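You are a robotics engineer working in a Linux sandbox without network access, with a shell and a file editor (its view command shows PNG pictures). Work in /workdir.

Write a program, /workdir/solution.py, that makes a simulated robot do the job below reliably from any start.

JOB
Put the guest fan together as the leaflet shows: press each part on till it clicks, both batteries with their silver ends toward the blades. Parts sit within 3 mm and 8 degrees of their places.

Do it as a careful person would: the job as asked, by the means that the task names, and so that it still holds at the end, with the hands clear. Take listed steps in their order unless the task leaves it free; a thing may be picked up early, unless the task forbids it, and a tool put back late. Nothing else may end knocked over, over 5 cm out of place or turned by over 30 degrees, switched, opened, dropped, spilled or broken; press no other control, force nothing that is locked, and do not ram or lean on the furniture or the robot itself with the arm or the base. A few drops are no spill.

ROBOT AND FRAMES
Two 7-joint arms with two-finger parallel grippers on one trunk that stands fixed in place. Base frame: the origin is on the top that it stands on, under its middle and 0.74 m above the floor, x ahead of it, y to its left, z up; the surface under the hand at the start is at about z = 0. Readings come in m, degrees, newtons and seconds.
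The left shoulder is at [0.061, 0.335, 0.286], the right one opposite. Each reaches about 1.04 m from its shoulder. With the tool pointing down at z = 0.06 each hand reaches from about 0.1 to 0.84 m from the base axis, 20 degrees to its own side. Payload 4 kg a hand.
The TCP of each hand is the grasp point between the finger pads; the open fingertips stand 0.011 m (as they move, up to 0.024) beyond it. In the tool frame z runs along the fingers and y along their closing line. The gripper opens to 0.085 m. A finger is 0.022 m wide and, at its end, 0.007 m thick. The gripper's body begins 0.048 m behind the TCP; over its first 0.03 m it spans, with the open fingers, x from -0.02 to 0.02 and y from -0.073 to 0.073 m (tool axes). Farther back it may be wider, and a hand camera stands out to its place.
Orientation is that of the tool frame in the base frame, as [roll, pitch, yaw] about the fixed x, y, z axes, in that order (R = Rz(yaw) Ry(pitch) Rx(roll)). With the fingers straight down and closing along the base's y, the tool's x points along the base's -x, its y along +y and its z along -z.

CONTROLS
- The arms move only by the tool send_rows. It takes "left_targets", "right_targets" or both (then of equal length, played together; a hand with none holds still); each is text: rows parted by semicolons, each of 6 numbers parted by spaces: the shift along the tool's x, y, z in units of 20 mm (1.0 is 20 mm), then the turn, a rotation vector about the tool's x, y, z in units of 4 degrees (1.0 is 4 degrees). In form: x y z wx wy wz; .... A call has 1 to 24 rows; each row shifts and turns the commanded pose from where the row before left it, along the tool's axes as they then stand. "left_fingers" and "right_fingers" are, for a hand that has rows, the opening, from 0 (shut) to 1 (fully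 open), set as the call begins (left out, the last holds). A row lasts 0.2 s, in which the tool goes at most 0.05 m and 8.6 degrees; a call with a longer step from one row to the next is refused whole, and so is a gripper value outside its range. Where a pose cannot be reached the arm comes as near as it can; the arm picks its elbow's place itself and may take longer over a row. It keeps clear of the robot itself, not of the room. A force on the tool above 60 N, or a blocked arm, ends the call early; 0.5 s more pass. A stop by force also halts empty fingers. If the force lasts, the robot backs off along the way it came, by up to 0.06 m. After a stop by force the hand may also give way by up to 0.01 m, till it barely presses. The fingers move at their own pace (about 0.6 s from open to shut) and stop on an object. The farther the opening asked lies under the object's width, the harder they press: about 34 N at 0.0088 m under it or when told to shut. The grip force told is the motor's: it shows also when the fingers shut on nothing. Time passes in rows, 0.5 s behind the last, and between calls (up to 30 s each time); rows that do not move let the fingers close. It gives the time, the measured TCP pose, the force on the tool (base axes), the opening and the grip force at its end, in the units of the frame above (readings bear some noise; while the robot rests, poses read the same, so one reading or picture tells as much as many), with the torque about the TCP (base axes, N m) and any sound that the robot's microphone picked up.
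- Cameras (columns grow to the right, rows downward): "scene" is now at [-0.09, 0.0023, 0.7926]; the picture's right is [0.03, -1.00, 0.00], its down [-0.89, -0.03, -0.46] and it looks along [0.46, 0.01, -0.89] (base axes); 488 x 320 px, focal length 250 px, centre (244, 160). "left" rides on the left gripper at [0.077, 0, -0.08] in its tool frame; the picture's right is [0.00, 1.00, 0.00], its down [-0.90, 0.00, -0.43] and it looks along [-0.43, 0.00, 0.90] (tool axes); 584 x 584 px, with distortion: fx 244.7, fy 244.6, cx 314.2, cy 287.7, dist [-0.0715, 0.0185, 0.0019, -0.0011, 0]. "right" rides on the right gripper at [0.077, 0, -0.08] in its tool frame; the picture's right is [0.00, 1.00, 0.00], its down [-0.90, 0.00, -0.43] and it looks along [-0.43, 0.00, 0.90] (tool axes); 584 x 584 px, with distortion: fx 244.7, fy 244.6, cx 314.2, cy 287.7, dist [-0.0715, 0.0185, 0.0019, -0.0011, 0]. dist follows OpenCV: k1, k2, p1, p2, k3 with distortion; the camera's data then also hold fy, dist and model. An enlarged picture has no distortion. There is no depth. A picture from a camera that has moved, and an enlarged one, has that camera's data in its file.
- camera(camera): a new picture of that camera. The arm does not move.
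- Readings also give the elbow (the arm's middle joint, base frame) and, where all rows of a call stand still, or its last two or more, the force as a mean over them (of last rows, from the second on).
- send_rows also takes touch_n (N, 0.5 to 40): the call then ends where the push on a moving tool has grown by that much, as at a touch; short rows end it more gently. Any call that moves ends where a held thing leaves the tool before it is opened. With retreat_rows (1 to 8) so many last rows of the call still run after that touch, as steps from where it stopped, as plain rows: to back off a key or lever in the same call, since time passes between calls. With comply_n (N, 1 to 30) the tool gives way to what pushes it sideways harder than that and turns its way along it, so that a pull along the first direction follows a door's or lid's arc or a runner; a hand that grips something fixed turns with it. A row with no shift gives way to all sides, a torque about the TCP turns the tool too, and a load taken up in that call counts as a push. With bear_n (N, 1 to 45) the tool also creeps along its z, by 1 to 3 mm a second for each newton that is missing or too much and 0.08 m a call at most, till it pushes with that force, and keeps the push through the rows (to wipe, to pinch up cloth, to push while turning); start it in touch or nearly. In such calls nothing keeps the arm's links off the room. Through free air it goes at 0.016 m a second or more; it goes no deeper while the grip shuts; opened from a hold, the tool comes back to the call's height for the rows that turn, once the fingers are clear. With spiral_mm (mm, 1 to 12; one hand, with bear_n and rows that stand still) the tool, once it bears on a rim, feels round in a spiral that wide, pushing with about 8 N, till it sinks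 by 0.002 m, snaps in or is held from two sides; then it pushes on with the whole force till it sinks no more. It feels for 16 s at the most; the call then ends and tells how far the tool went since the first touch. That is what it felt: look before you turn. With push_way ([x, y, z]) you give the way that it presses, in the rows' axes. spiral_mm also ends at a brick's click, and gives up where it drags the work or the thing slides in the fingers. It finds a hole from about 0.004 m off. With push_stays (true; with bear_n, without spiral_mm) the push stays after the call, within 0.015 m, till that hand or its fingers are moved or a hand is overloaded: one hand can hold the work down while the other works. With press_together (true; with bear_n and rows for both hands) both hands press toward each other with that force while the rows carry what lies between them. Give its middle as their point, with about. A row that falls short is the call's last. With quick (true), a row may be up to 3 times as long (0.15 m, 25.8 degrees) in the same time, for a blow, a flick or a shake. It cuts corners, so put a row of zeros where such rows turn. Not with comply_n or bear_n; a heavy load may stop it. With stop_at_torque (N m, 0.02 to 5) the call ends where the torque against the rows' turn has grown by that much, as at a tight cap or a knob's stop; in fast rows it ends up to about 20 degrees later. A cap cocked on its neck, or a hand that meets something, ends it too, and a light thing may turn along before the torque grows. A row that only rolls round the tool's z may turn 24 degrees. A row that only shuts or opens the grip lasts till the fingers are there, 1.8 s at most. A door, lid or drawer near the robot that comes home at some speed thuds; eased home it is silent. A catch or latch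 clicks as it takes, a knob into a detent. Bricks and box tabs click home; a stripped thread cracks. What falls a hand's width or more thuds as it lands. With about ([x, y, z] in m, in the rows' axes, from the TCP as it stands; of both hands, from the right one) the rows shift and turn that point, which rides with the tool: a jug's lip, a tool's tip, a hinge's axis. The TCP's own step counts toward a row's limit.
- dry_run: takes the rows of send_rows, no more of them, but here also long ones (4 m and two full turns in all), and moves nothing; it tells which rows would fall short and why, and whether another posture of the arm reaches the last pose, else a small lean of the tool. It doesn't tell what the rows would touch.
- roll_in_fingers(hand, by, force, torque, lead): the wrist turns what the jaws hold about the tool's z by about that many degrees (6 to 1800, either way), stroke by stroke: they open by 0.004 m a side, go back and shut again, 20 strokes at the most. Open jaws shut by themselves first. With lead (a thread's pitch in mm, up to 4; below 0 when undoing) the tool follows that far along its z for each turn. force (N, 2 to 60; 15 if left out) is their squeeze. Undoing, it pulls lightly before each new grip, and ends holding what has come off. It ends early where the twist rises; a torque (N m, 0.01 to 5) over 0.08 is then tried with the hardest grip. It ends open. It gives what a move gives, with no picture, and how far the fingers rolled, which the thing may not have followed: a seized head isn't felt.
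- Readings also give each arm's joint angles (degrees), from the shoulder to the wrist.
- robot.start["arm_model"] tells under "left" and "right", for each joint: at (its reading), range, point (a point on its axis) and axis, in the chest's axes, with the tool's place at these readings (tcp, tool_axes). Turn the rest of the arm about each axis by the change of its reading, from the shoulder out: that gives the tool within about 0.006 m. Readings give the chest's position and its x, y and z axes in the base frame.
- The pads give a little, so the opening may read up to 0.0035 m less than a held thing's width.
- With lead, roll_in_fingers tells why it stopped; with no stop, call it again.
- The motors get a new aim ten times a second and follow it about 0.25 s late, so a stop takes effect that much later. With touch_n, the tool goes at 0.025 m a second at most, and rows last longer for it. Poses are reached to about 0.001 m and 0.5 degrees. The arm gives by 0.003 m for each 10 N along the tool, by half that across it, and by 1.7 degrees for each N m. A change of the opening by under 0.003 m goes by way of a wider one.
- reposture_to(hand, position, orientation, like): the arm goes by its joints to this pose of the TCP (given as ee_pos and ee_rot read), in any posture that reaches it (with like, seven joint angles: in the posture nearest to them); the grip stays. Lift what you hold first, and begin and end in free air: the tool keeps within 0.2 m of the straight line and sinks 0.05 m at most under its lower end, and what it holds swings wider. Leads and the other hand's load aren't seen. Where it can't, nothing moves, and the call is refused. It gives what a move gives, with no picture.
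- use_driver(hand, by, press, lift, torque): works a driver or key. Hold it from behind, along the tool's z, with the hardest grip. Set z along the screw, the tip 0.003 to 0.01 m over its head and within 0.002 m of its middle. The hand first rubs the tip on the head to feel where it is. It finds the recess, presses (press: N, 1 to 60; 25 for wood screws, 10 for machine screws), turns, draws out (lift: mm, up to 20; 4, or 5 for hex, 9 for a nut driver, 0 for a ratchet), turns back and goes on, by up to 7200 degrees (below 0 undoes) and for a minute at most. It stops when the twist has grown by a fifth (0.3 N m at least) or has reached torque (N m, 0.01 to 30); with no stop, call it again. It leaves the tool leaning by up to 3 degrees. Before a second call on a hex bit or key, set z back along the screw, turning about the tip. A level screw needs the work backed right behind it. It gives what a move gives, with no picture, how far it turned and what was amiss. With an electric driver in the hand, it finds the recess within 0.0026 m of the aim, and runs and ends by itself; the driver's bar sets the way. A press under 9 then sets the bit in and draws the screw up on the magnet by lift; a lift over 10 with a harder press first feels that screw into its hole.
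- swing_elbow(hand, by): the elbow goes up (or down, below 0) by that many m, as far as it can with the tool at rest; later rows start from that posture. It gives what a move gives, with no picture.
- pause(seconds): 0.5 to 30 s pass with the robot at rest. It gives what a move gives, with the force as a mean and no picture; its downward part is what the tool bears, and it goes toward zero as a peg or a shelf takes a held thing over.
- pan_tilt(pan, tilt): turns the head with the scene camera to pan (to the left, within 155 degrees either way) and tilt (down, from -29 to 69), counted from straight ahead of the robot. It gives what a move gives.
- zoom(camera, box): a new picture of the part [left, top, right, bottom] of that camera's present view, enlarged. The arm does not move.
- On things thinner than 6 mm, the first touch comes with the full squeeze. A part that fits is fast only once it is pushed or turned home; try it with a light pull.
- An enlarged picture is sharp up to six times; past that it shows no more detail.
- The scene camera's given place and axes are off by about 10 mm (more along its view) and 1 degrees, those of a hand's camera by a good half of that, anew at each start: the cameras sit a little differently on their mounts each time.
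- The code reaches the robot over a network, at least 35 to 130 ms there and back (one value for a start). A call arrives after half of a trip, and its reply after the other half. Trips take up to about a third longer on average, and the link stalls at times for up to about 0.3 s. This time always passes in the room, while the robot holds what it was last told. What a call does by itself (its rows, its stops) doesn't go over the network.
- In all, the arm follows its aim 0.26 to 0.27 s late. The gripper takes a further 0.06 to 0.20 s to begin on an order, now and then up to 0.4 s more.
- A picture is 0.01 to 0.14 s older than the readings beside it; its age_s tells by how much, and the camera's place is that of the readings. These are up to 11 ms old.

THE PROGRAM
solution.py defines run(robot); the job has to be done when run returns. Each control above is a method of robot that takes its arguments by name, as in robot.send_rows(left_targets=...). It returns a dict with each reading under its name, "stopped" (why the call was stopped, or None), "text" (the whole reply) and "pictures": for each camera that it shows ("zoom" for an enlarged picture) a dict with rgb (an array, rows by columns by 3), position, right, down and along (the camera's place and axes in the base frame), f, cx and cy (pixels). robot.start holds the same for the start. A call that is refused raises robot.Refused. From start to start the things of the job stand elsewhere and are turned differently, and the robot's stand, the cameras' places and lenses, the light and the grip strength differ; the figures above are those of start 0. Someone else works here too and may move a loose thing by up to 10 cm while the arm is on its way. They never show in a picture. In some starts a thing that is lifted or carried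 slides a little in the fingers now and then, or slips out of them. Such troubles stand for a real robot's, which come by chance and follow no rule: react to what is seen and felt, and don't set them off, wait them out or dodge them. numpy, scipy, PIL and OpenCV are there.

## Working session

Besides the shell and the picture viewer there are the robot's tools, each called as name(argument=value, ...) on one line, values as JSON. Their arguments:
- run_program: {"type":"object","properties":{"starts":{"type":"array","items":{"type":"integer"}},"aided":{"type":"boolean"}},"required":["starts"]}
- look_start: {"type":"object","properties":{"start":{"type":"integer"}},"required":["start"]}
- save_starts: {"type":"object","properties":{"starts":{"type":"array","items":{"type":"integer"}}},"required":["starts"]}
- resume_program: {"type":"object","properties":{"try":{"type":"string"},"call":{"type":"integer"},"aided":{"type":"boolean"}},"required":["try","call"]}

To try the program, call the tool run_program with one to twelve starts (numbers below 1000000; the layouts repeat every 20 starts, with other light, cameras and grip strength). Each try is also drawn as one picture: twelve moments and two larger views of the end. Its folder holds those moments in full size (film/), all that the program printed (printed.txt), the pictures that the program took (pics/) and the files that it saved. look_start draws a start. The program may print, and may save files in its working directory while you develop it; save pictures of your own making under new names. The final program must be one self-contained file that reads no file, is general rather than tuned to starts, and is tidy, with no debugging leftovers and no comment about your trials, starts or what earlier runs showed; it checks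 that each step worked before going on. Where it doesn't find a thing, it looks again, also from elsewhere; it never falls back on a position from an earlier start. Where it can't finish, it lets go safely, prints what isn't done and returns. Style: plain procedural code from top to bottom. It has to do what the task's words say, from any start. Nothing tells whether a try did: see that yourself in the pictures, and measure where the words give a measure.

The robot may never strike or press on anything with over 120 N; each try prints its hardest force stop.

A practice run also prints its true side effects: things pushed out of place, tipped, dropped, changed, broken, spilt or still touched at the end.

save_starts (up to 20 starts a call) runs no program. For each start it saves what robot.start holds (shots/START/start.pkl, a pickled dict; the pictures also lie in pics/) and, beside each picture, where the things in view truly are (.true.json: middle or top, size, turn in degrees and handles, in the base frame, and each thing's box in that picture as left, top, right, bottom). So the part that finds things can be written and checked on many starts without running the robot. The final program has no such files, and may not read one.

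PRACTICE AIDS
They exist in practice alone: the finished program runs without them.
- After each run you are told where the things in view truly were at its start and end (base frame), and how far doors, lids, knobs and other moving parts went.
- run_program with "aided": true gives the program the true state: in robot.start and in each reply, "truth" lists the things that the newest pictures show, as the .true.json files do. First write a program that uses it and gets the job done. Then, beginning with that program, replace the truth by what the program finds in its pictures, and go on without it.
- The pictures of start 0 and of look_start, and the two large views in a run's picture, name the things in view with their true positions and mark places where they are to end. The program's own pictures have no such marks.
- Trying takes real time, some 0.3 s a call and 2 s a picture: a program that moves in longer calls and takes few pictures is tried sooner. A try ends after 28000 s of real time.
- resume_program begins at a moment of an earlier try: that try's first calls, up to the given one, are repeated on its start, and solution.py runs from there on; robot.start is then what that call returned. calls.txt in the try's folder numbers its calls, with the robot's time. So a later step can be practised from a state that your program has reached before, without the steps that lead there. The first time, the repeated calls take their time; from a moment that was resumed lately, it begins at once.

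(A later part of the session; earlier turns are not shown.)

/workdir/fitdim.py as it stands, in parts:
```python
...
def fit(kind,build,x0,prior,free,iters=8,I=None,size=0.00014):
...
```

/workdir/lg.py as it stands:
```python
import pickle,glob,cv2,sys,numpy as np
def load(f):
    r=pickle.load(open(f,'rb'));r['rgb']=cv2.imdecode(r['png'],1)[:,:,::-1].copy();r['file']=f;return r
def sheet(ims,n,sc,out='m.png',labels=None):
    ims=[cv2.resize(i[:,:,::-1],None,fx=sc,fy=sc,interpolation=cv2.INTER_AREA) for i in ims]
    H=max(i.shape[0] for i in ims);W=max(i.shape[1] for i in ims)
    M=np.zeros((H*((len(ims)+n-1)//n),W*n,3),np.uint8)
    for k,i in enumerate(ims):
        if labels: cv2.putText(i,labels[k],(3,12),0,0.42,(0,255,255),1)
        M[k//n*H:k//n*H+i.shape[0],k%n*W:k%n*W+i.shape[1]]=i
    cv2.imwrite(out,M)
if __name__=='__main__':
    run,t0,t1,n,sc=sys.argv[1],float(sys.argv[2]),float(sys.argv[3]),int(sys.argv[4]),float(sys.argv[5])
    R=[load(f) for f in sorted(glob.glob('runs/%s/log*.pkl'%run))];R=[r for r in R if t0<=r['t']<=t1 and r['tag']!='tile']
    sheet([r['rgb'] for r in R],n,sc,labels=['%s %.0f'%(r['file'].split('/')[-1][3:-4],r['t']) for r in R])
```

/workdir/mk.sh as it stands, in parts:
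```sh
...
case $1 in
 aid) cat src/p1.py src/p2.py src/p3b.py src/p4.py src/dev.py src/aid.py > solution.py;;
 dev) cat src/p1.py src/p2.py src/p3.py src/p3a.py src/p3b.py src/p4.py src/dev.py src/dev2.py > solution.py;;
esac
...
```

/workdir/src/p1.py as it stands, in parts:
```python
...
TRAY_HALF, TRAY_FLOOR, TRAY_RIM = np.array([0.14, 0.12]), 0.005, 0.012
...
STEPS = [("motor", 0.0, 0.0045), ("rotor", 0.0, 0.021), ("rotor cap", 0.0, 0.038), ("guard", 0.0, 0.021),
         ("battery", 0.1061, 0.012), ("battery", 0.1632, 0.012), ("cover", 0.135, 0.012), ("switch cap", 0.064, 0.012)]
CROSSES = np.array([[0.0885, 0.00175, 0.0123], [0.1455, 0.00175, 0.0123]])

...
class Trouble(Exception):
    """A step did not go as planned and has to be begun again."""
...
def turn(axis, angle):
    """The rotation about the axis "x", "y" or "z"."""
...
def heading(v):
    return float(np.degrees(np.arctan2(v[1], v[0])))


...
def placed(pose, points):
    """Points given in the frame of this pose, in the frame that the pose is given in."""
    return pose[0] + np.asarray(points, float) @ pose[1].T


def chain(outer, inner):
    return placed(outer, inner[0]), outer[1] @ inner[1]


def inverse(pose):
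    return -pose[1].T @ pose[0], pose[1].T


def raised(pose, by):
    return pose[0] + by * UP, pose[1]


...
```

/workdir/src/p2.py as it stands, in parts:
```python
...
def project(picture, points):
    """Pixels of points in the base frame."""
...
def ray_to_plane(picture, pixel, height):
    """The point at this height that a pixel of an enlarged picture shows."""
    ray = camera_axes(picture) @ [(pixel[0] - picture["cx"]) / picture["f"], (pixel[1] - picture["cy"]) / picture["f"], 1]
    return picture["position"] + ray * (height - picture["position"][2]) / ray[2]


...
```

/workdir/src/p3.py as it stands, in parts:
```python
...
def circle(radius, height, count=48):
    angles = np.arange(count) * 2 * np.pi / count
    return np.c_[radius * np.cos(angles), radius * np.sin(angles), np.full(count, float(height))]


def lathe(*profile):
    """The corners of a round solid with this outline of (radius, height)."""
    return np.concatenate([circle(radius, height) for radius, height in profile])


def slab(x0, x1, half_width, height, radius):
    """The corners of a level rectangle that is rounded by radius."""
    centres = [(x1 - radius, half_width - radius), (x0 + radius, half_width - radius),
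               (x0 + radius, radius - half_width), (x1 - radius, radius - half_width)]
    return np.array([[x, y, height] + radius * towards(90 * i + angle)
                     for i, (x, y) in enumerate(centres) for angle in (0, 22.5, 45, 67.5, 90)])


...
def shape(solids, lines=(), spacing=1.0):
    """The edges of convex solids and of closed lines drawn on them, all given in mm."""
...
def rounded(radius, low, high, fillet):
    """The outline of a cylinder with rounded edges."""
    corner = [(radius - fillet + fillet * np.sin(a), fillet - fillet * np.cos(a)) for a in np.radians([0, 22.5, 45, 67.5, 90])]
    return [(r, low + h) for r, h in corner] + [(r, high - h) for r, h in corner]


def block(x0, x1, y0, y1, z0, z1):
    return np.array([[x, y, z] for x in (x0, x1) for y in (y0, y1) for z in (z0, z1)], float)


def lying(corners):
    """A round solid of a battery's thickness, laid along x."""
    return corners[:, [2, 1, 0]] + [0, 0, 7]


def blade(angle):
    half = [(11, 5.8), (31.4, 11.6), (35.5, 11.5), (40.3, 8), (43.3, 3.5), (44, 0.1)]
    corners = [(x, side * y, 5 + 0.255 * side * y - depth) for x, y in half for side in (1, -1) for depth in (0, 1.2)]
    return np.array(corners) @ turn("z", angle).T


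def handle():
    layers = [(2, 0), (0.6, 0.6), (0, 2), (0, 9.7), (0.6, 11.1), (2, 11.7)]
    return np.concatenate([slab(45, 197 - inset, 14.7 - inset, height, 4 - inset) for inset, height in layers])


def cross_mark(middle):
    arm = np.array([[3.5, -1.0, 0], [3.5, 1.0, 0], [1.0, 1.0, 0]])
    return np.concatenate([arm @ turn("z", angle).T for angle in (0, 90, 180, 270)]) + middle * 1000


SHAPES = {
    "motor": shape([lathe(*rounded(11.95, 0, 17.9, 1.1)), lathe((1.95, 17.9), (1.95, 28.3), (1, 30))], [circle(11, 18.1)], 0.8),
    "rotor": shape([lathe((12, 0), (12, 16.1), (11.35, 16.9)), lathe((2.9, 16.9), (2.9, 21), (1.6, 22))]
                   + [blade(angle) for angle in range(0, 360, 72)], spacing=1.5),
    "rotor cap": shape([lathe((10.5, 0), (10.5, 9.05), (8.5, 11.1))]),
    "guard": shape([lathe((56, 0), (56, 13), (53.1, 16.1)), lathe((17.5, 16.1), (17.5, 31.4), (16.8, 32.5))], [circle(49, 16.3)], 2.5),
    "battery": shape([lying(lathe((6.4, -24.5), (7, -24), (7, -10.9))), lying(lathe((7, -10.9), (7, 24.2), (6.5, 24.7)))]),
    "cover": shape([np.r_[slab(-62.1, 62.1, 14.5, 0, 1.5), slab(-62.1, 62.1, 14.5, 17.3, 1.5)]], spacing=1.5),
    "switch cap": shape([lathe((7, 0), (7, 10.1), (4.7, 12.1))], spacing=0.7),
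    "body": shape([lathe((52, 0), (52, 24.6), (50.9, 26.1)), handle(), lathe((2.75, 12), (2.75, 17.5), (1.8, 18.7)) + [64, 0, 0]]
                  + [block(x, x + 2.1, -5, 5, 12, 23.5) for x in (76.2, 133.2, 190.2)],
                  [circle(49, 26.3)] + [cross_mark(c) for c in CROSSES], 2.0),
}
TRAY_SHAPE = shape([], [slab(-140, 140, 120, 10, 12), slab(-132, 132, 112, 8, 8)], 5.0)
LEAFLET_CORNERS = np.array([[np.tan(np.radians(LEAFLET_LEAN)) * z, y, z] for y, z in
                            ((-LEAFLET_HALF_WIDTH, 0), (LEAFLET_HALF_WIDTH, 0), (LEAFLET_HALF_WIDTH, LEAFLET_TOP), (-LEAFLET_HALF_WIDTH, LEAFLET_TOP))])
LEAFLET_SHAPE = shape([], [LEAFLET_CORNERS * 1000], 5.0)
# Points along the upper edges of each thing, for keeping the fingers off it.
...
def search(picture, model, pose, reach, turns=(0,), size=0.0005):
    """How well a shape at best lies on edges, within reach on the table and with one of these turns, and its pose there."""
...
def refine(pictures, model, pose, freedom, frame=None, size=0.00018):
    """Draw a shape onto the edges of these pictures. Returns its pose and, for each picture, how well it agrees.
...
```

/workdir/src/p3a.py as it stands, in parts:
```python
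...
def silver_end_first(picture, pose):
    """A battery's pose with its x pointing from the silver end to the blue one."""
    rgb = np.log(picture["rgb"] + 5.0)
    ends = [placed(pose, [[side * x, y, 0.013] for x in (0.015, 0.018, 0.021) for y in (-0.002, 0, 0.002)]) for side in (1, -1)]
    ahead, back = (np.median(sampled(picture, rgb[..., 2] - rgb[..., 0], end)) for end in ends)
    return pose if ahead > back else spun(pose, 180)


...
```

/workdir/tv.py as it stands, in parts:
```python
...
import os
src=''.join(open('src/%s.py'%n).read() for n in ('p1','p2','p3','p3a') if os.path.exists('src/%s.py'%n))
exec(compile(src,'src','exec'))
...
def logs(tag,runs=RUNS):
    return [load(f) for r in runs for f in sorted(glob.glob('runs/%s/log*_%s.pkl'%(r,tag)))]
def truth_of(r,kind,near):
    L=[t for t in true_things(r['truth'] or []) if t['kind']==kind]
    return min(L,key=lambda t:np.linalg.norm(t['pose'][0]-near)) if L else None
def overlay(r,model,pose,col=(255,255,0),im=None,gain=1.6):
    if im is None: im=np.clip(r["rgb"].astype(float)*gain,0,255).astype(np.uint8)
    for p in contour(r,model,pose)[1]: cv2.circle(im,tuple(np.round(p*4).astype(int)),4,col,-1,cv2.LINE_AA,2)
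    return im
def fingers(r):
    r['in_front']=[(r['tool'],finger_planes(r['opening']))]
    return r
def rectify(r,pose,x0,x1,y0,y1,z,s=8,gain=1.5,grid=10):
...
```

View /workdir/m.png

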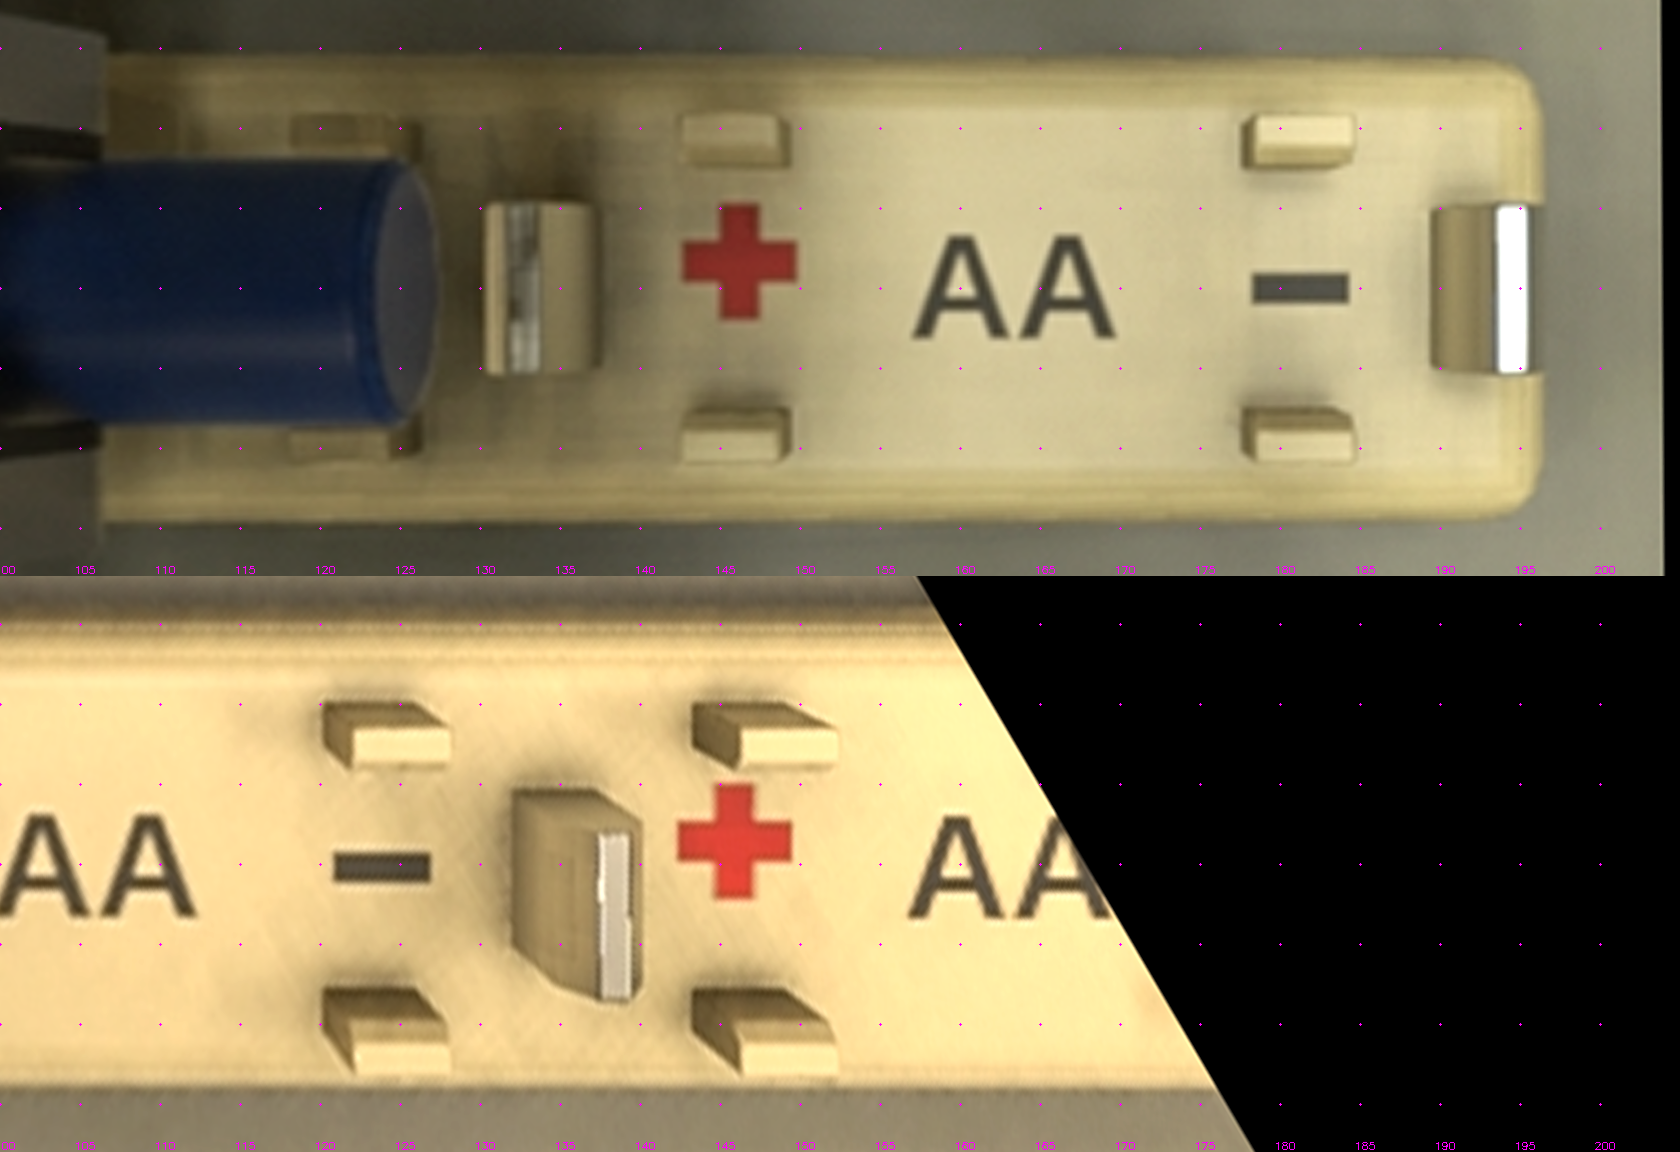

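```bash
cd /workdir; cat > fitbody2.py <<'E'
from fitdim import *
def occl(r):
    fingers(r)
    if r.get('held'): r['in_front'].append((chain(r['tool'],r['held']['in_hand']),SHAPES[r['held']['kind']]['planes'] if r['held']['kind']!='rotor' else shape([lathe((44,0),(44,8),(12,17))])['planes']))
    return r
def rect(x0,x1,y0,y1,z): return np.array([[x0,y0,z],[x1,y0,z],[x1,y1,z],[x0,y1,z]],float)
def cm(u,v,z):
    arm = np.array([[3.55, -1.2, 0], [3.55, 1.2, 0], [1.2, 1.2, 0]])
    return np.concatenate([arm @ turn("z", angle).T for angle in (0, 90, 180, 270)]) + [u,v,z]
names='r hz rt zt end hw top cu ch ct cross cv minus clip clipz rin pitch cl0 cl1'.split()
x0=[52,24.6,50.9,26.1,197,14.7,11.8,77.6,2.5,23.5,88.7,1.7,123.8,88.8,20.5,49,57,7.5,10]
def build(x):
    p=dict(zip(names,x));P=p['pitch']
    lay=[(3,0),(.9,.9),(0,3),(0,p['top']-3),(.23,p['top']-1.85),(.88,p['top']-.88),(1.85,p['top']-.23),(3,p['top'])]
    return shape([lathe((p['r'],0),(p['r'],p['hz']),(p['rt'],p['zt'])),np.concatenate([slab(45,p['end']-i,p['hw']-i,h,4-i) for i,h in lay]),lathe((2.75, 12), (2.75, 17.5), (1.8, 18.7))+[64,0,0]]
      +[block(u-p['ch'],u+p['ch'],-5,5,12,p['ct']) for u in (p['cu'],p['cu']+P,p['cu']+2*P)]
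      +[block(u-2.9,u+2.9,s*p['cl0'],s*p['cl1'],12,p['clipz']) for u in (p['clip'],p['clip']+P,p['clip']+34.3,p['clip']+34.3+P) for s in(1,-1)],
      [circle(p['rin'],p['zt']+.2)]+[cm(p['cross']+k*P,p['cv'],12.3) for k in(0,1)]+[rect(p['minus']+k*P-3,p['minus']+k*P+3,-.95,.95,12.3) for k in(0,1)],1.2)
B=[occl(r) for r in logs('body')]
I=[];M=build(x0)
for a,b in zip(B,B[1:]):
    ta,t=truth_of(a,'body',np.zeros(3)),truth_of(b,'body',np.zeros(3))
    if a['margin']>.02 and b['margin']<.005 and a['step']==b['step']<5 and a['step']!=3 and t and ta and np.linalg.norm(t['pose'][0]-ta['pose'][0])<.002 and 'start49/log0' not in a['file'][:-11]+'x'*(a['step']<4):
        I.append([[a,b],search(a,M,t['pose'],.002,np.arange(-.75,.8,.25),.0003)[1],t['pose']])
x,I=fit('body',build,x0,[.7]*len(x0),[.002,.002,0,0,0,1],I=I,size=.00018)
print(dict(zip(names,x.round(2).tolist())))
ims=[overlay(I[k][0][j],build(x),I[k][1],gain=1.1) for k,j in((0,1),(3,1),(7,1))]
sheet(ims,3,1.1)
E
python fitbody2.py
```

```text
body 25 [ 52.08  24.52  50.97  26.08 196.85  14.72  11.93  77.53   2.59  23.47  88.74   1.64 123.78  88.89  19.72  48.99  56.98   7.4   10.32] agree 0.79
   err [[0.2, -0.0, 0.6, 0.2, -0.2, 0.3, 0.9, 1.1, -0.0, -0.1, 0.2, 0.6, -0.2, -0.0, -0.4, -0.2, 1.4, 1.7, 1.0, 0.2, 2.7, -0.2, 0.2, 0.7, -0.3], [0.3, 0.3, 0.5, 1.1, -0.4, 0.7, 1.2, 0.9, -0.3, -0.7, -0.5, -0.8, 3.3, 0.8, 0.9, 1.0, -0.6, -1.5, -0.5, 0.3, -1.2, -0.6, -0.4, -0.8, -0.1]] toward cam 0.41
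{'r': 52.08, 'hz': 24.52, 'rt': 50.97, 'zt': 26.08, 'end': 196.85, 'hw': 14.72, 'top': 11.93, 'cu': 77.53, 'ch': 2.59, 'ct': 23.47, 'cross': 88.74, 'cv': 1.64, 'minus': 123.78, 'clip': 88.89, 'clipz': 19.72, 'rin': 48.99, 'pitch': 56.98, 'cl0': 7.4, 'cl1': 10.32}
```

View /workdir/m.png

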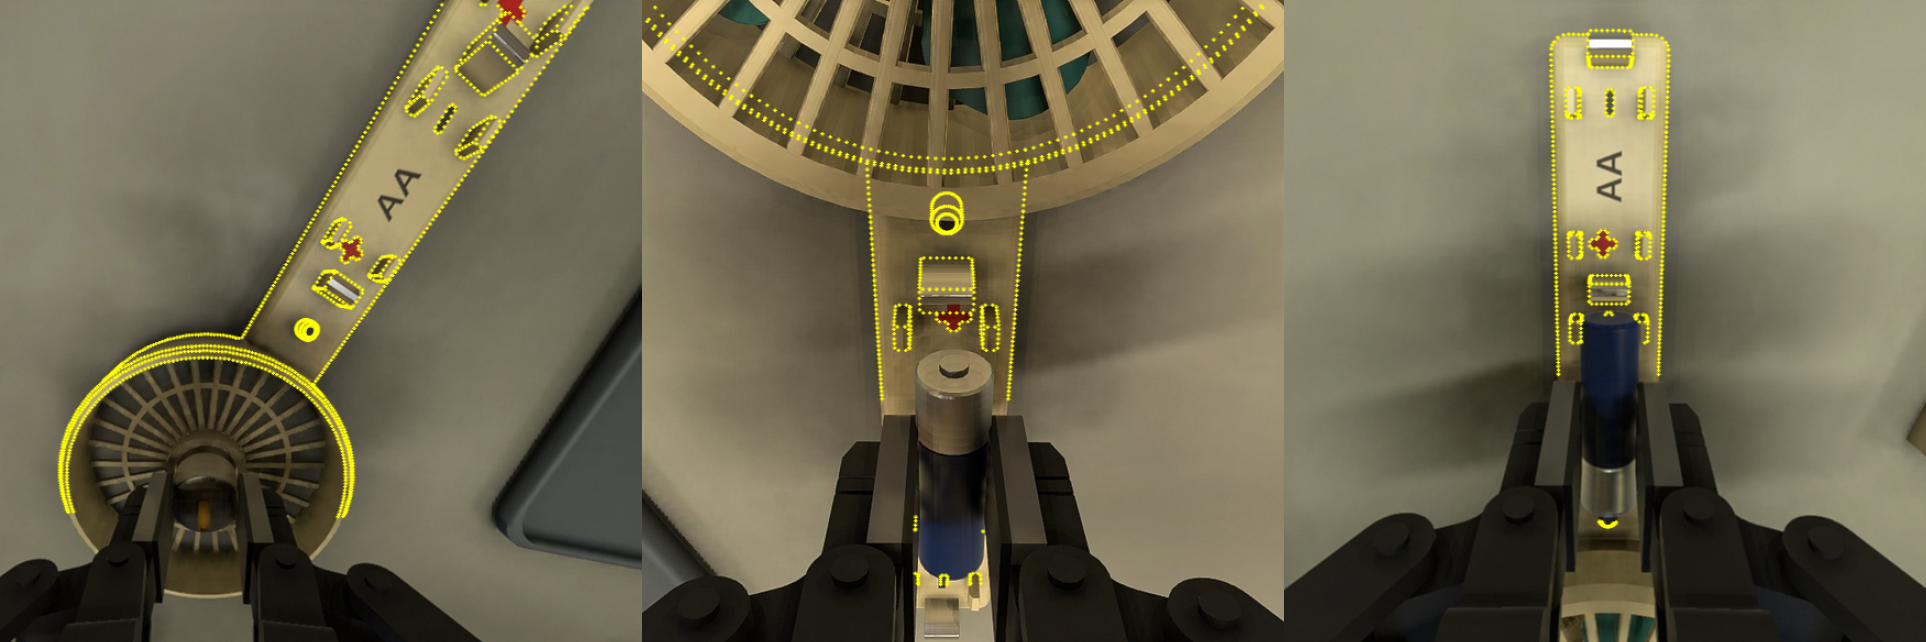

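```bash
cd /workdir; python - <<'E'
from fitdim import *
build=lambda x:shape([lying(lathe((6.6,x[0]),(7,x[0]+.4),(7,x[1]))),lying(lathe((7,x[1]),(7,x[2]-.5),(6.5,x[2]))),lying(lathe((x[3],x[4]),(x[3],x[0])))])
x,I=fit('battery',build,[-24.4,-10.9,24.7,2.6,-25.7],[1]*5,[.002,.002,0,0,0,3])
J=[i for i in I if placed(inverse(i[1]),i[0][1]['position'])[0]<0];print(len(J))
sheet([overlay(i[0][1],build(x),i[1]) for i in J[:3]],3,1.1)
E
```

```text
battery 18 [-24.29 -10.8   24.62   2.56 -25.83] agree 0.70
   err [[0.2, 1.3, -0.2, 0.7, 0.3, 0.8, 0.4, 0.3, -0.2, -0.3, -0.5, -0.8, -1.1, -1.0, -1.2, -0.8, 0.4, -1.2], [0.3, 0.5, -1.1, -1.7, -0.1, -0.2, 0.2, 1.7, 0.4, -0.4, -0.5, -0.2, 0.1, 0.2, -0.5, -0.3, -0.7, -1.0]] toward cam 0.52
5
```

View /workdir/m.png

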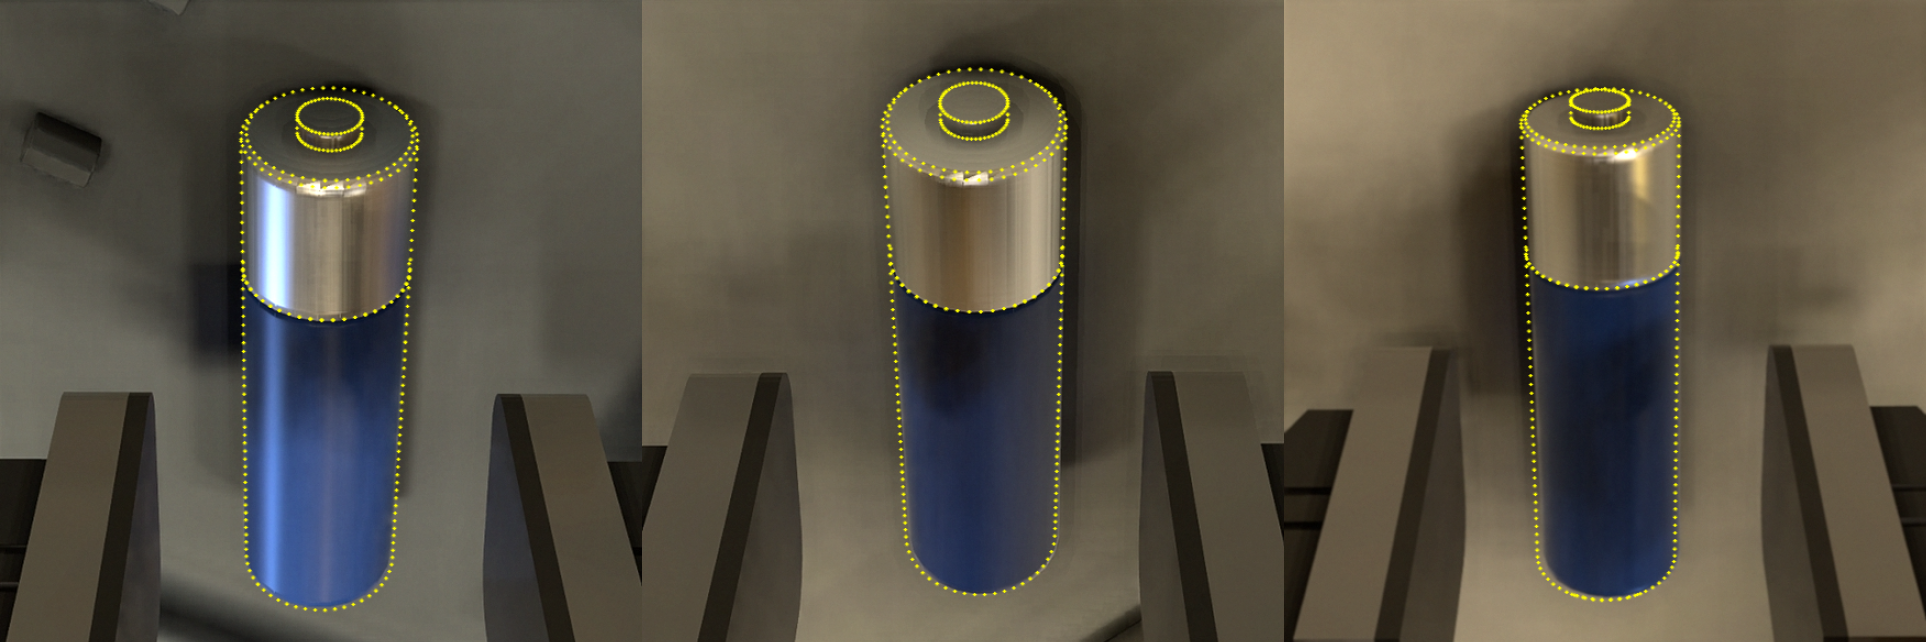

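```bash
cd /workdir; python - <<'E'
import re
s=open('src/p3.py').read()
a=s.index('def handle(');b=s.index('TRAY_SHAPE')
s=s[:a]+'''def handle():
    layers = [(3, 0), (0.9, 0.9), (0, 3), (0, 9), (0.23, 10.15), (0.88, 11.12), (1.85, 11.77), (3, 12)]
    return np.concatenate([slab(45, 196.9 - inset, 14.7 - inset, height, 4 - inset) for inset, height in layers])


def cross_mark(middle):
    arm = np.array([[3.55, -1.2, 0], [3.55, 1.2, 0], [1.2, 1.2, 0]])
    return np.concatenate([arm @ turn("z", angle).T for angle in (0, 90, 180, 270)]) + middle * 1000


SHAPES = {
    "motor": shape([lathe(*rounded(11.95, 0, 17.9, 1.1)), lathe((1.95, 17.9), (1.95, 28.3), (1, 30))], [circle(11, 18.1)], 0.8),
    "rotor": shape([lathe((12, 0), (12, 16.1), (11.35, 16.9)), lathe((2.9, 16.9), (2.9, 21), (1.6, 22))]
                   + [blade(angle) for angle in range(0, 360, 72)], spacing=1.5),
    "rotor cap": shape([lathe((10.5, 0), (10.5, 9.05), (8.5, 11.1))]),
    "guard": shape([lathe((56, 0), (56, 13), (53.1, 16.1)), lathe((17.5, 16.1), (17.5, 31.4), (16.8, 32.5))], [circle(49, 16.3)], 2.5),
    "battery": shape([lying(lathe((6.6, -23.7), (7, -23.3), (7, -10.2))), lying(lathe((7, -10.2), (7, 24.7), (6.5, 25.2))),
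                      lying(lathe((2.55, -25.2), (2.55, -23.7), count=16))]),
    "cover": shape([np.r_[slab(-62.1, 62.1, 14.5, 0, 1.5), slab(-62.1, 62.1, 14.5, 17.3, 1.5)]], spacing=1.2),
    "switch cap": shape([lathe((7, 0), (7, 10.1), (4.7, 12.1))], spacing=0.7),
    "body": shape([lathe((52.05, 0), (52.05, 24.5), (51, 26.1)), handle(), lathe((2.75, 12), (2.75, 17.5), (1.8, 18.7), count=16) + [64, 0, 0]]
                  + [block(x - 2.6, x + 2.6, -5, 5, 12, 23.5) for x in (77.55, 134.55, 191.55)]
                  + [block(x - 2.9, x + 2.9, 7.4 * side, 10.3 * side, 12, 19.7) for x in (88.9, 123.2, 145.9, 180.2) for side in (1, -1)],
                  [circle(49, 26.3)] + [cross_mark(middle) for middle in CROSSES]
                  + [slab(x - 3, x + 3, 0.95, 12.3, 0.05) for x in (123.8, 180.8)], 1.6),
}
'''+s[b:]
s=s.replace('''def lathe(*profile):''','def lathe(*profile, count=48):').replace("[circle(radius, height) for radius, height in profile]","[circle(radius, height, count) for radius, height in profile]")
s=s.replace("slab(x - 3, x + 3, 0.95, 12.3, 0.05) for x in (123.8, 180.8)","np.array([[x - 3, -0.95, 12.3], [x + 3, -0.95, 12.3], [x + 3, 0.95, 12.3], [x - 3, 0.95, 12.3]]) for x in (123.8, 180.8)")
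s+='''

def locate(pictures, model, guess, reach, swing, freedom):
    """Find a shape within reach of a guess and within swing of its turn. Returns its agreement and its pose."""
    extent = np.linalg.norm(model["points"] - model["points"].mean(0), axis=1).max()
    pose = guess
    for size in (0.001, 0.0004):
        step = 1.5 * np.degrees(size / extent)
        count = int(np.ceil(swing / step))
        pose = search(pictures[-1], model, pose, reach, np.arange(-count, count + 1) * step, size)[1]
        reach, swing = min(reach, 0.004), min(swing, step)
    pose, agreement = refine(pictures, model, pose, freedom)
    return agreement[-1], pose
'''
open('src/p3.py','w').write(s)
s=open('src/p1.py').read()
s=s.replace("0.1061, 0.012","0.10605, 0.012").replace("0.1632, 0.012","0.16305, 0.012").replace("[[0.0885, 0.00175, 0.0123], [0.1455, 0.00175, 0.0123]]","[[0.08875, 0.00165, 0.0123], [0.14575, 0.00165, 0.0123]]")
open('src/p1.py','w').write(s)
E
cat > src/p3c.py <<'E'


# ---------------------------------------------------------------- measuring from close by

def tilt_of(pose):
    return float(np.degrees(np.arccos(np.clip(pose[1][2, 2], -1, 1))))


def measure_part(kind, guess, pictures, reach):
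    """A loose part's pose, within reach of the guess. It may stand on the table or on a tray, or lean on a rim."""
    model, swing = SHAPES[kind], {"rotor": 5, "battery": 8, "cover": 4}.get(kind, 0) * (1.0 if reach > 0.01 else 0.3)
    big = kind in ("rotor", "guard", "cover")
    freedom = [0.002, 0.002, 0.003, 3 * big, 3 * (big or kind == "battery"), swing / 2]
    starts = [guess]
    if reach > 0.01:
        starts = [(np.r_[guess[0][:2], height], turn("z", heading(guess[1][:, 0]))) for height in (0.0, TRAY_FLOOR)]
    agreement, pose = max((locate(pictures, model, start, reach, swing, freedom) for start in starts), key=lambda fit: fit[0])
    if reach > 0.01 and agreement < 0.72 and kind in ("cover", "battery", "rotor", "guard"):
        leans = [turn(axis, angle) for axis in ("y" if kind == "battery" else "xy") for angle in (-9, 9)]
        fits = [locate(pictures, model, (raised(starts[1], 0.003)[0], starts[1][1] @ lean), reach, swing, freedom) for lean in leans]
        agreement, pose = max([(agreement + 0.03, pose)] + fits, key=lambda fit: fit[0])
    floor = min((0.0, TRAY_FLOOR), key=lambda height: abs(height - pose[0][2]))
    if tilt_of(pose) < 3.5 and abs(floor - pose[0][2]) < 0.0022:
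        level = (ray_to_plane(pictures[-1], project(pictures[-1], pose[0]), floor), turn("z", heading(pose[1][:, 0])))
        pose = refine(pictures, model, level, [0.001, 0.001, 0.0003, 0, 0, swing / 4])[0]
    log_fit(kind, agreement, pose)
    if agreement < 0.5:
        raise Trouble("the %s is not where it was" % kind)
    if kind == "battery" and silver_end_first(pictures[-1], pose)[1][:, 0] @ pose[1][:, 0] < 0:
        raise Trouble("the battery lies the other way round")
    return pose
E
sed -i "s/for n in ('p1','p2','p3','p3a')/for n in ('p1','p2','p3','p3a','p3c')/" tv.py
cat > tpart.py <<'E'
from tv import *
import tv
rng=np.random.default_rng(int(sys.argv[1]))
P=[fingers(r) for r in logs('part')];res=[]
def log_fit(kind,ag,pose): res.append((ag,pose))
tv.log_fit=log_fit
out={}
for a,b in zip(P,P[1:]):
    if not(a['kind']==b['kind'] and a['margin']>0.01 and b['margin']<0.01): continue
    k=a['kind'];t=truth_of(a,k,a['guess'][0]);tb=truth_of(b,k,b['guess'][0])
    if not t: continue
    g=(t['pose'][0]+np.r_[rng.uniform(-.018,.018,2),0],t['pose'][1]@turn('z',rng.normal(0,1.5)));res.clear();t0=time.time()
    try:
        p=measure_part(k,g,[a],.028);p2=measure_part(k,p,[a,b],.004)
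        d1,d2=(p[0]-t['pose'][0])*1e3,(p2[0]-t['pose'][0])*1e3
        s='%d/%d %.1f/%.1f z%.1f'%(res[0][0]*100,res[1][0]*100,np.hypot(*d1[:2]),np.hypot(*d2[:2]),d2[2])+(' tilt %.0f/%d'%(tilt_of(p2),t['tilt']) if tilt_of(p2)>0 or t['tilt']>2 else '')
    except Trouble as e: s='FAIL %s %s moved %d'%([round(r[0],2) for r in res],a['file'][9:23],np.linalg.norm(tb['pose'][0]-t['pose'][0])*1e3 if tb else -1)
    out.setdefault(k,[]).append(s+(' %.0fs'%(time.time()-t0) if time.time()-t0>2 else ''))
for k in out: print(k,' | '.join(out[k]))
E
python tpart.py 0
```

```text
motor 80/83 1.6/1.8 z0.0 | 79/80 0.5/0.3 z-0.1 | 77/69 0.5/0.6 z-0.0 | 73/58 3.7/4.7 z5.1 | 76/77 0.6/1.1 z0.0 | 78/76 0.7/0.7 z-0.0 | 77/69 1.0/1.0 z0.0
rotor 77/71 0.3/0.3 z0.0 | 81/69 0.8/0.7 z-0.0 | 82/72 1.1/1.1 z0.1 | 80/70 0.5/0.5 z-0.0 | 76/78 0.1/0.2 z0.1 | 77/68 0.7/0.8 z-0.1 | 76/69 0.6/0.6 z0.1
rotor cap 87/81 0.8/0.8 z0.0 | 83/83 0.8/0.4 z-0.0 | 88/78 0.4/0.4 z0.0 | FAIL [0.88, 0.13] start47/log037 moved 50 | 81/80 0.7/0.5 z0.0 | 90/70 0.6/0.6 z-0.0 | FAIL [0.91, 0.09] start51/log037 moved 60 | 90/86 0.8/0.8 z0.1
guard 86/80 0.8/0.9 z-0.1 | 82/51 0.5/0.6 z-0.1 | 87/78 0.6/0.7 z-0.1 | 85/74 1.3/1.2 z0.0 | 85/69 0.8/0.8 z-0.2 | 85/59 1.1/1.1 z-0.2
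battery 87/74 1.1/1.0 z0.1 | 91/80 0.8/0.8 z-0.0 tilt 0/0 | 86/78 0.5/0.6 z-0.1 | FAIL [0.84, 0.04] start40/log058 moved 70 | 85/81 1.4/1.3 z0.0 | 78/79 0.8/0.5 z0.0 | 88/79 0.9/0.8 z0.1 | 88/67 0.7/0.7 z-0.1 | 88/74 1.1/1.1 z0.0 | 82/74 0.4/0.4 z-0.0 | 81/83 0.7/0.7 z-0.0 | 89/84 0.8/0.7 z-0.1 | 90/80 0.7/0.4 z-0.1 | 90/84 1.5/0.5 z-0.1 | 91/82 0.4/0.4 z0.0 | 90/79 1.1/0.9 z-0.1 | 90/83 0.7/0.6 z0.1 | 83/70 1.0/0.9 z-0.1 | 89/79 1.0/1.0 z-0.0
cover 90/90 0.7/0.6 z0.0 | 95/79 0.8/2.2 z-0.2 | 82/94 2.7/1.0 z-0.3 | 91/90 0.7/0.7 z-0.2 tilt 0/0 | 93/91 2.1/2.2 z-3.1 tilt 0/11 | 87/93 1.0/1.3 z-3.1 tilt 0/11
switch cap 99/69 1.1/1.1 z0.0 | FAIL [0.79, 0.39] start42/log088 moved 0 | FAIL [0.59, 0.41] start42/log104 moved 0 | FAIL [0.57, 0.36] start42/log113 moved 1 | FAIL [0.62, 0.48] start42/log122 moved 0 | 59/56 4.0/7.8 z-17.0 tilt 0/4 | 59/54 4.7/5.8 z-17.0 tilt 0/4 | 96/80 0.8/0.8 z-0.0 | 92/92 0.9/0.9 z0.1 | 97/86 1.2/1.1 z-0.0 | 88/77 0.9/1.0 z0.0
```

```bash
cd /workdir; python - <<'E'
from tv import *
P=[fingers(r) for r in logs('part') if r['kind']=='cover'];ims=[]
print([r['file'][9:23] for r in P])
for r in (P[3],P[5],P[-4],P[-3]):
    t=truth_of(r,'cover',r['guess'][0]);p,ag=refine([r],SHAPES['cover'],t['pose'],[.001,.001,0,0,0,1]);print(ag,t)
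    ims.append(rectify(r,p,-80,80,-22,22,17.3,10,1.0,5))
sheet(ims,1,1)
E
```

```text
['start42/log065', 'start42/log066', 'start40/log074', 'start40/log075', 'start45/log065', 'start45/log066', 'start47/log074', 'start47/log075', 'start52/log065', 'start52/log066', 'start52/log075', 'start52/log076']
[0.8436792129441565] {'kind': 'cover', 'pose': (array([ 0.31, -0.1 ,  0.  ]), array([[ 0.87,  0.5 ,  0.  ],
       [-0.5 ,  0.87,  0.  ],
       [ 0.  ,  0.  ,  1.  ]])), 'tilt': 0}
[0.9363106073516436] {'kind': 'cover', 'pose': (array([ 0.42, -0.21,  0.01]), array([[ 0.24, -0.97,  0.  ],
       [ 0.97,  0.24,  0.  ],
       [ 0.  ,  0.  ,  1.  ]])), 'tilt': 0}
[0.5505331904274956] {'kind': 'cover', 'pose': (array([ 0.19, -0.33,  0.  ]), array([[ 0.02, -1.  ,  0.  ],
       [ 1.  ,  0.02,  0.  ],
       [ 0.  ,  0.  ,  1.  ]])), 'tilt': 11}
[0.6803161592694709] {'kind': 'cover', 'pose': (array([ 0.19, -0.33,  0.  ]), array([[ 0.02, -1.  ,  0.  ],
       [ 1.  ,  0.02,  0.  ],
       [ 0.  ,  0.  ,  1.  ]])), 'tilt': 11}
```

View /workdir/m.png

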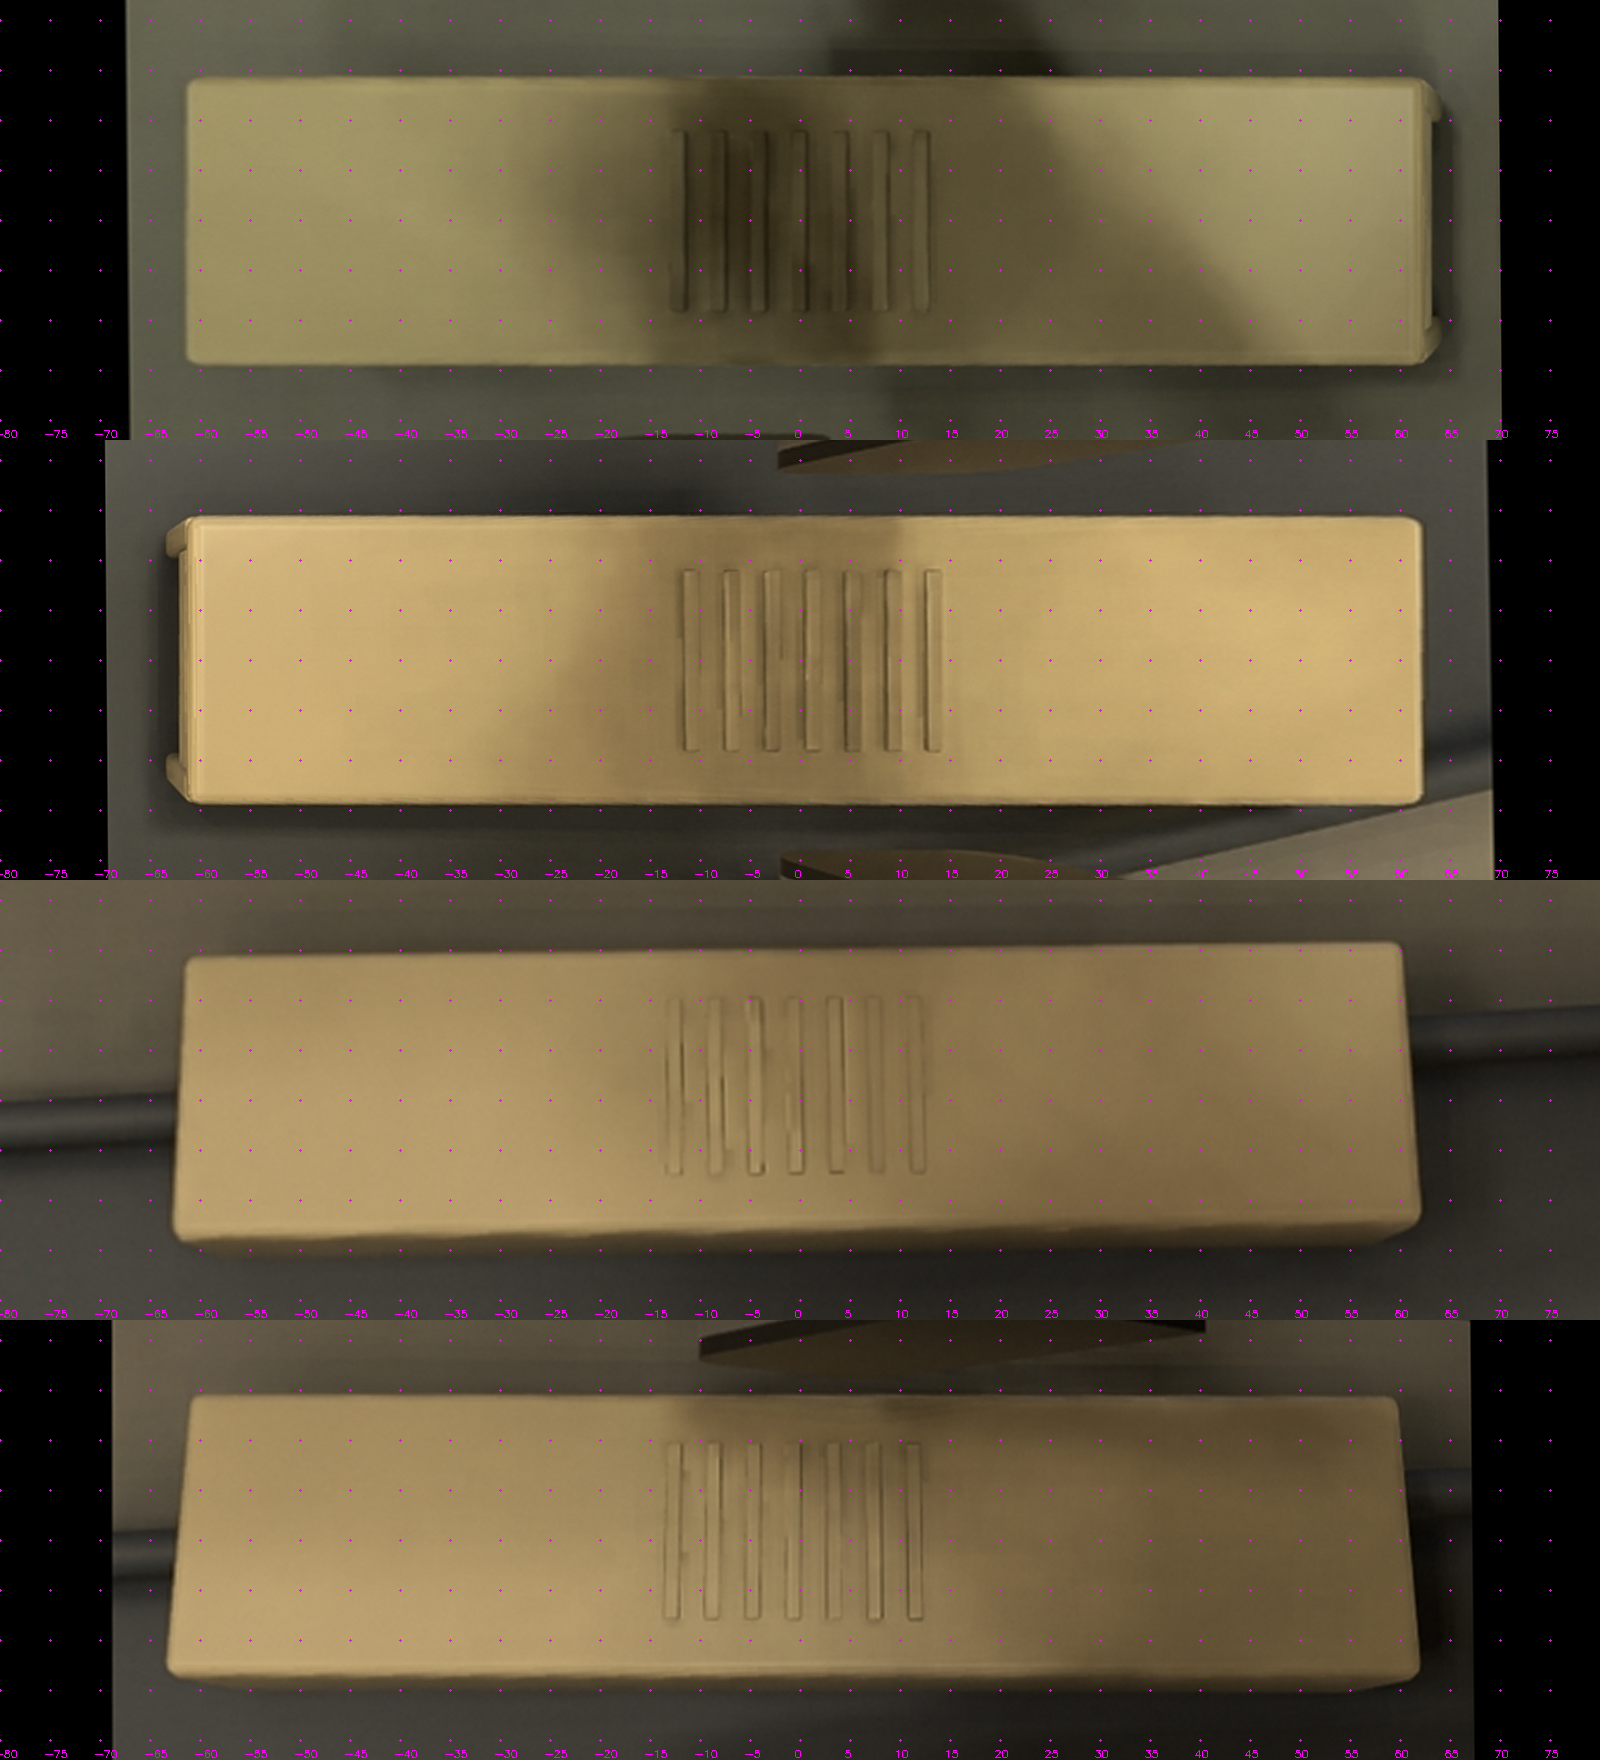

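```bash
cd /workdir; python - <<'E'
from fitdim import *
def rect(x0,x1,y0,y1,z): return np.array([[x0,y0,z],[x1,y0,z],[x1,y1,z],[x0,y1,z]],float)
build=lambda x:shape([block(-x[0],x[0],-x[1],x[1],x[2],x[3])]+[block(-x[4],x[4],s*x[5],s*x[1],0,x[2]) for s in(1,-1)],[rect(u-.8,u+.8,-9,9,x[6]) for u in range(-12,13,4)],1.2)
x,I=fit('cover',build,[61.5,14.4,12,17.3,61.5,11.8,17.8],[1]*7,[.002,.002,0,0,0,3])
sheet([overlay(i[0][1],build(x),i[1],gain=1.1)[:300] for i in I[:4]],2,1.6)
E
```

```text
cover 4 [61.79 14.45 12.35 17.03 61.89 11.5  17.7 ] agree 0.84
   err [[0.3, 0.0, 0.3, -0.2], [0.9, -0.0, -0.1, 0.7]] toward cam -0.31
```

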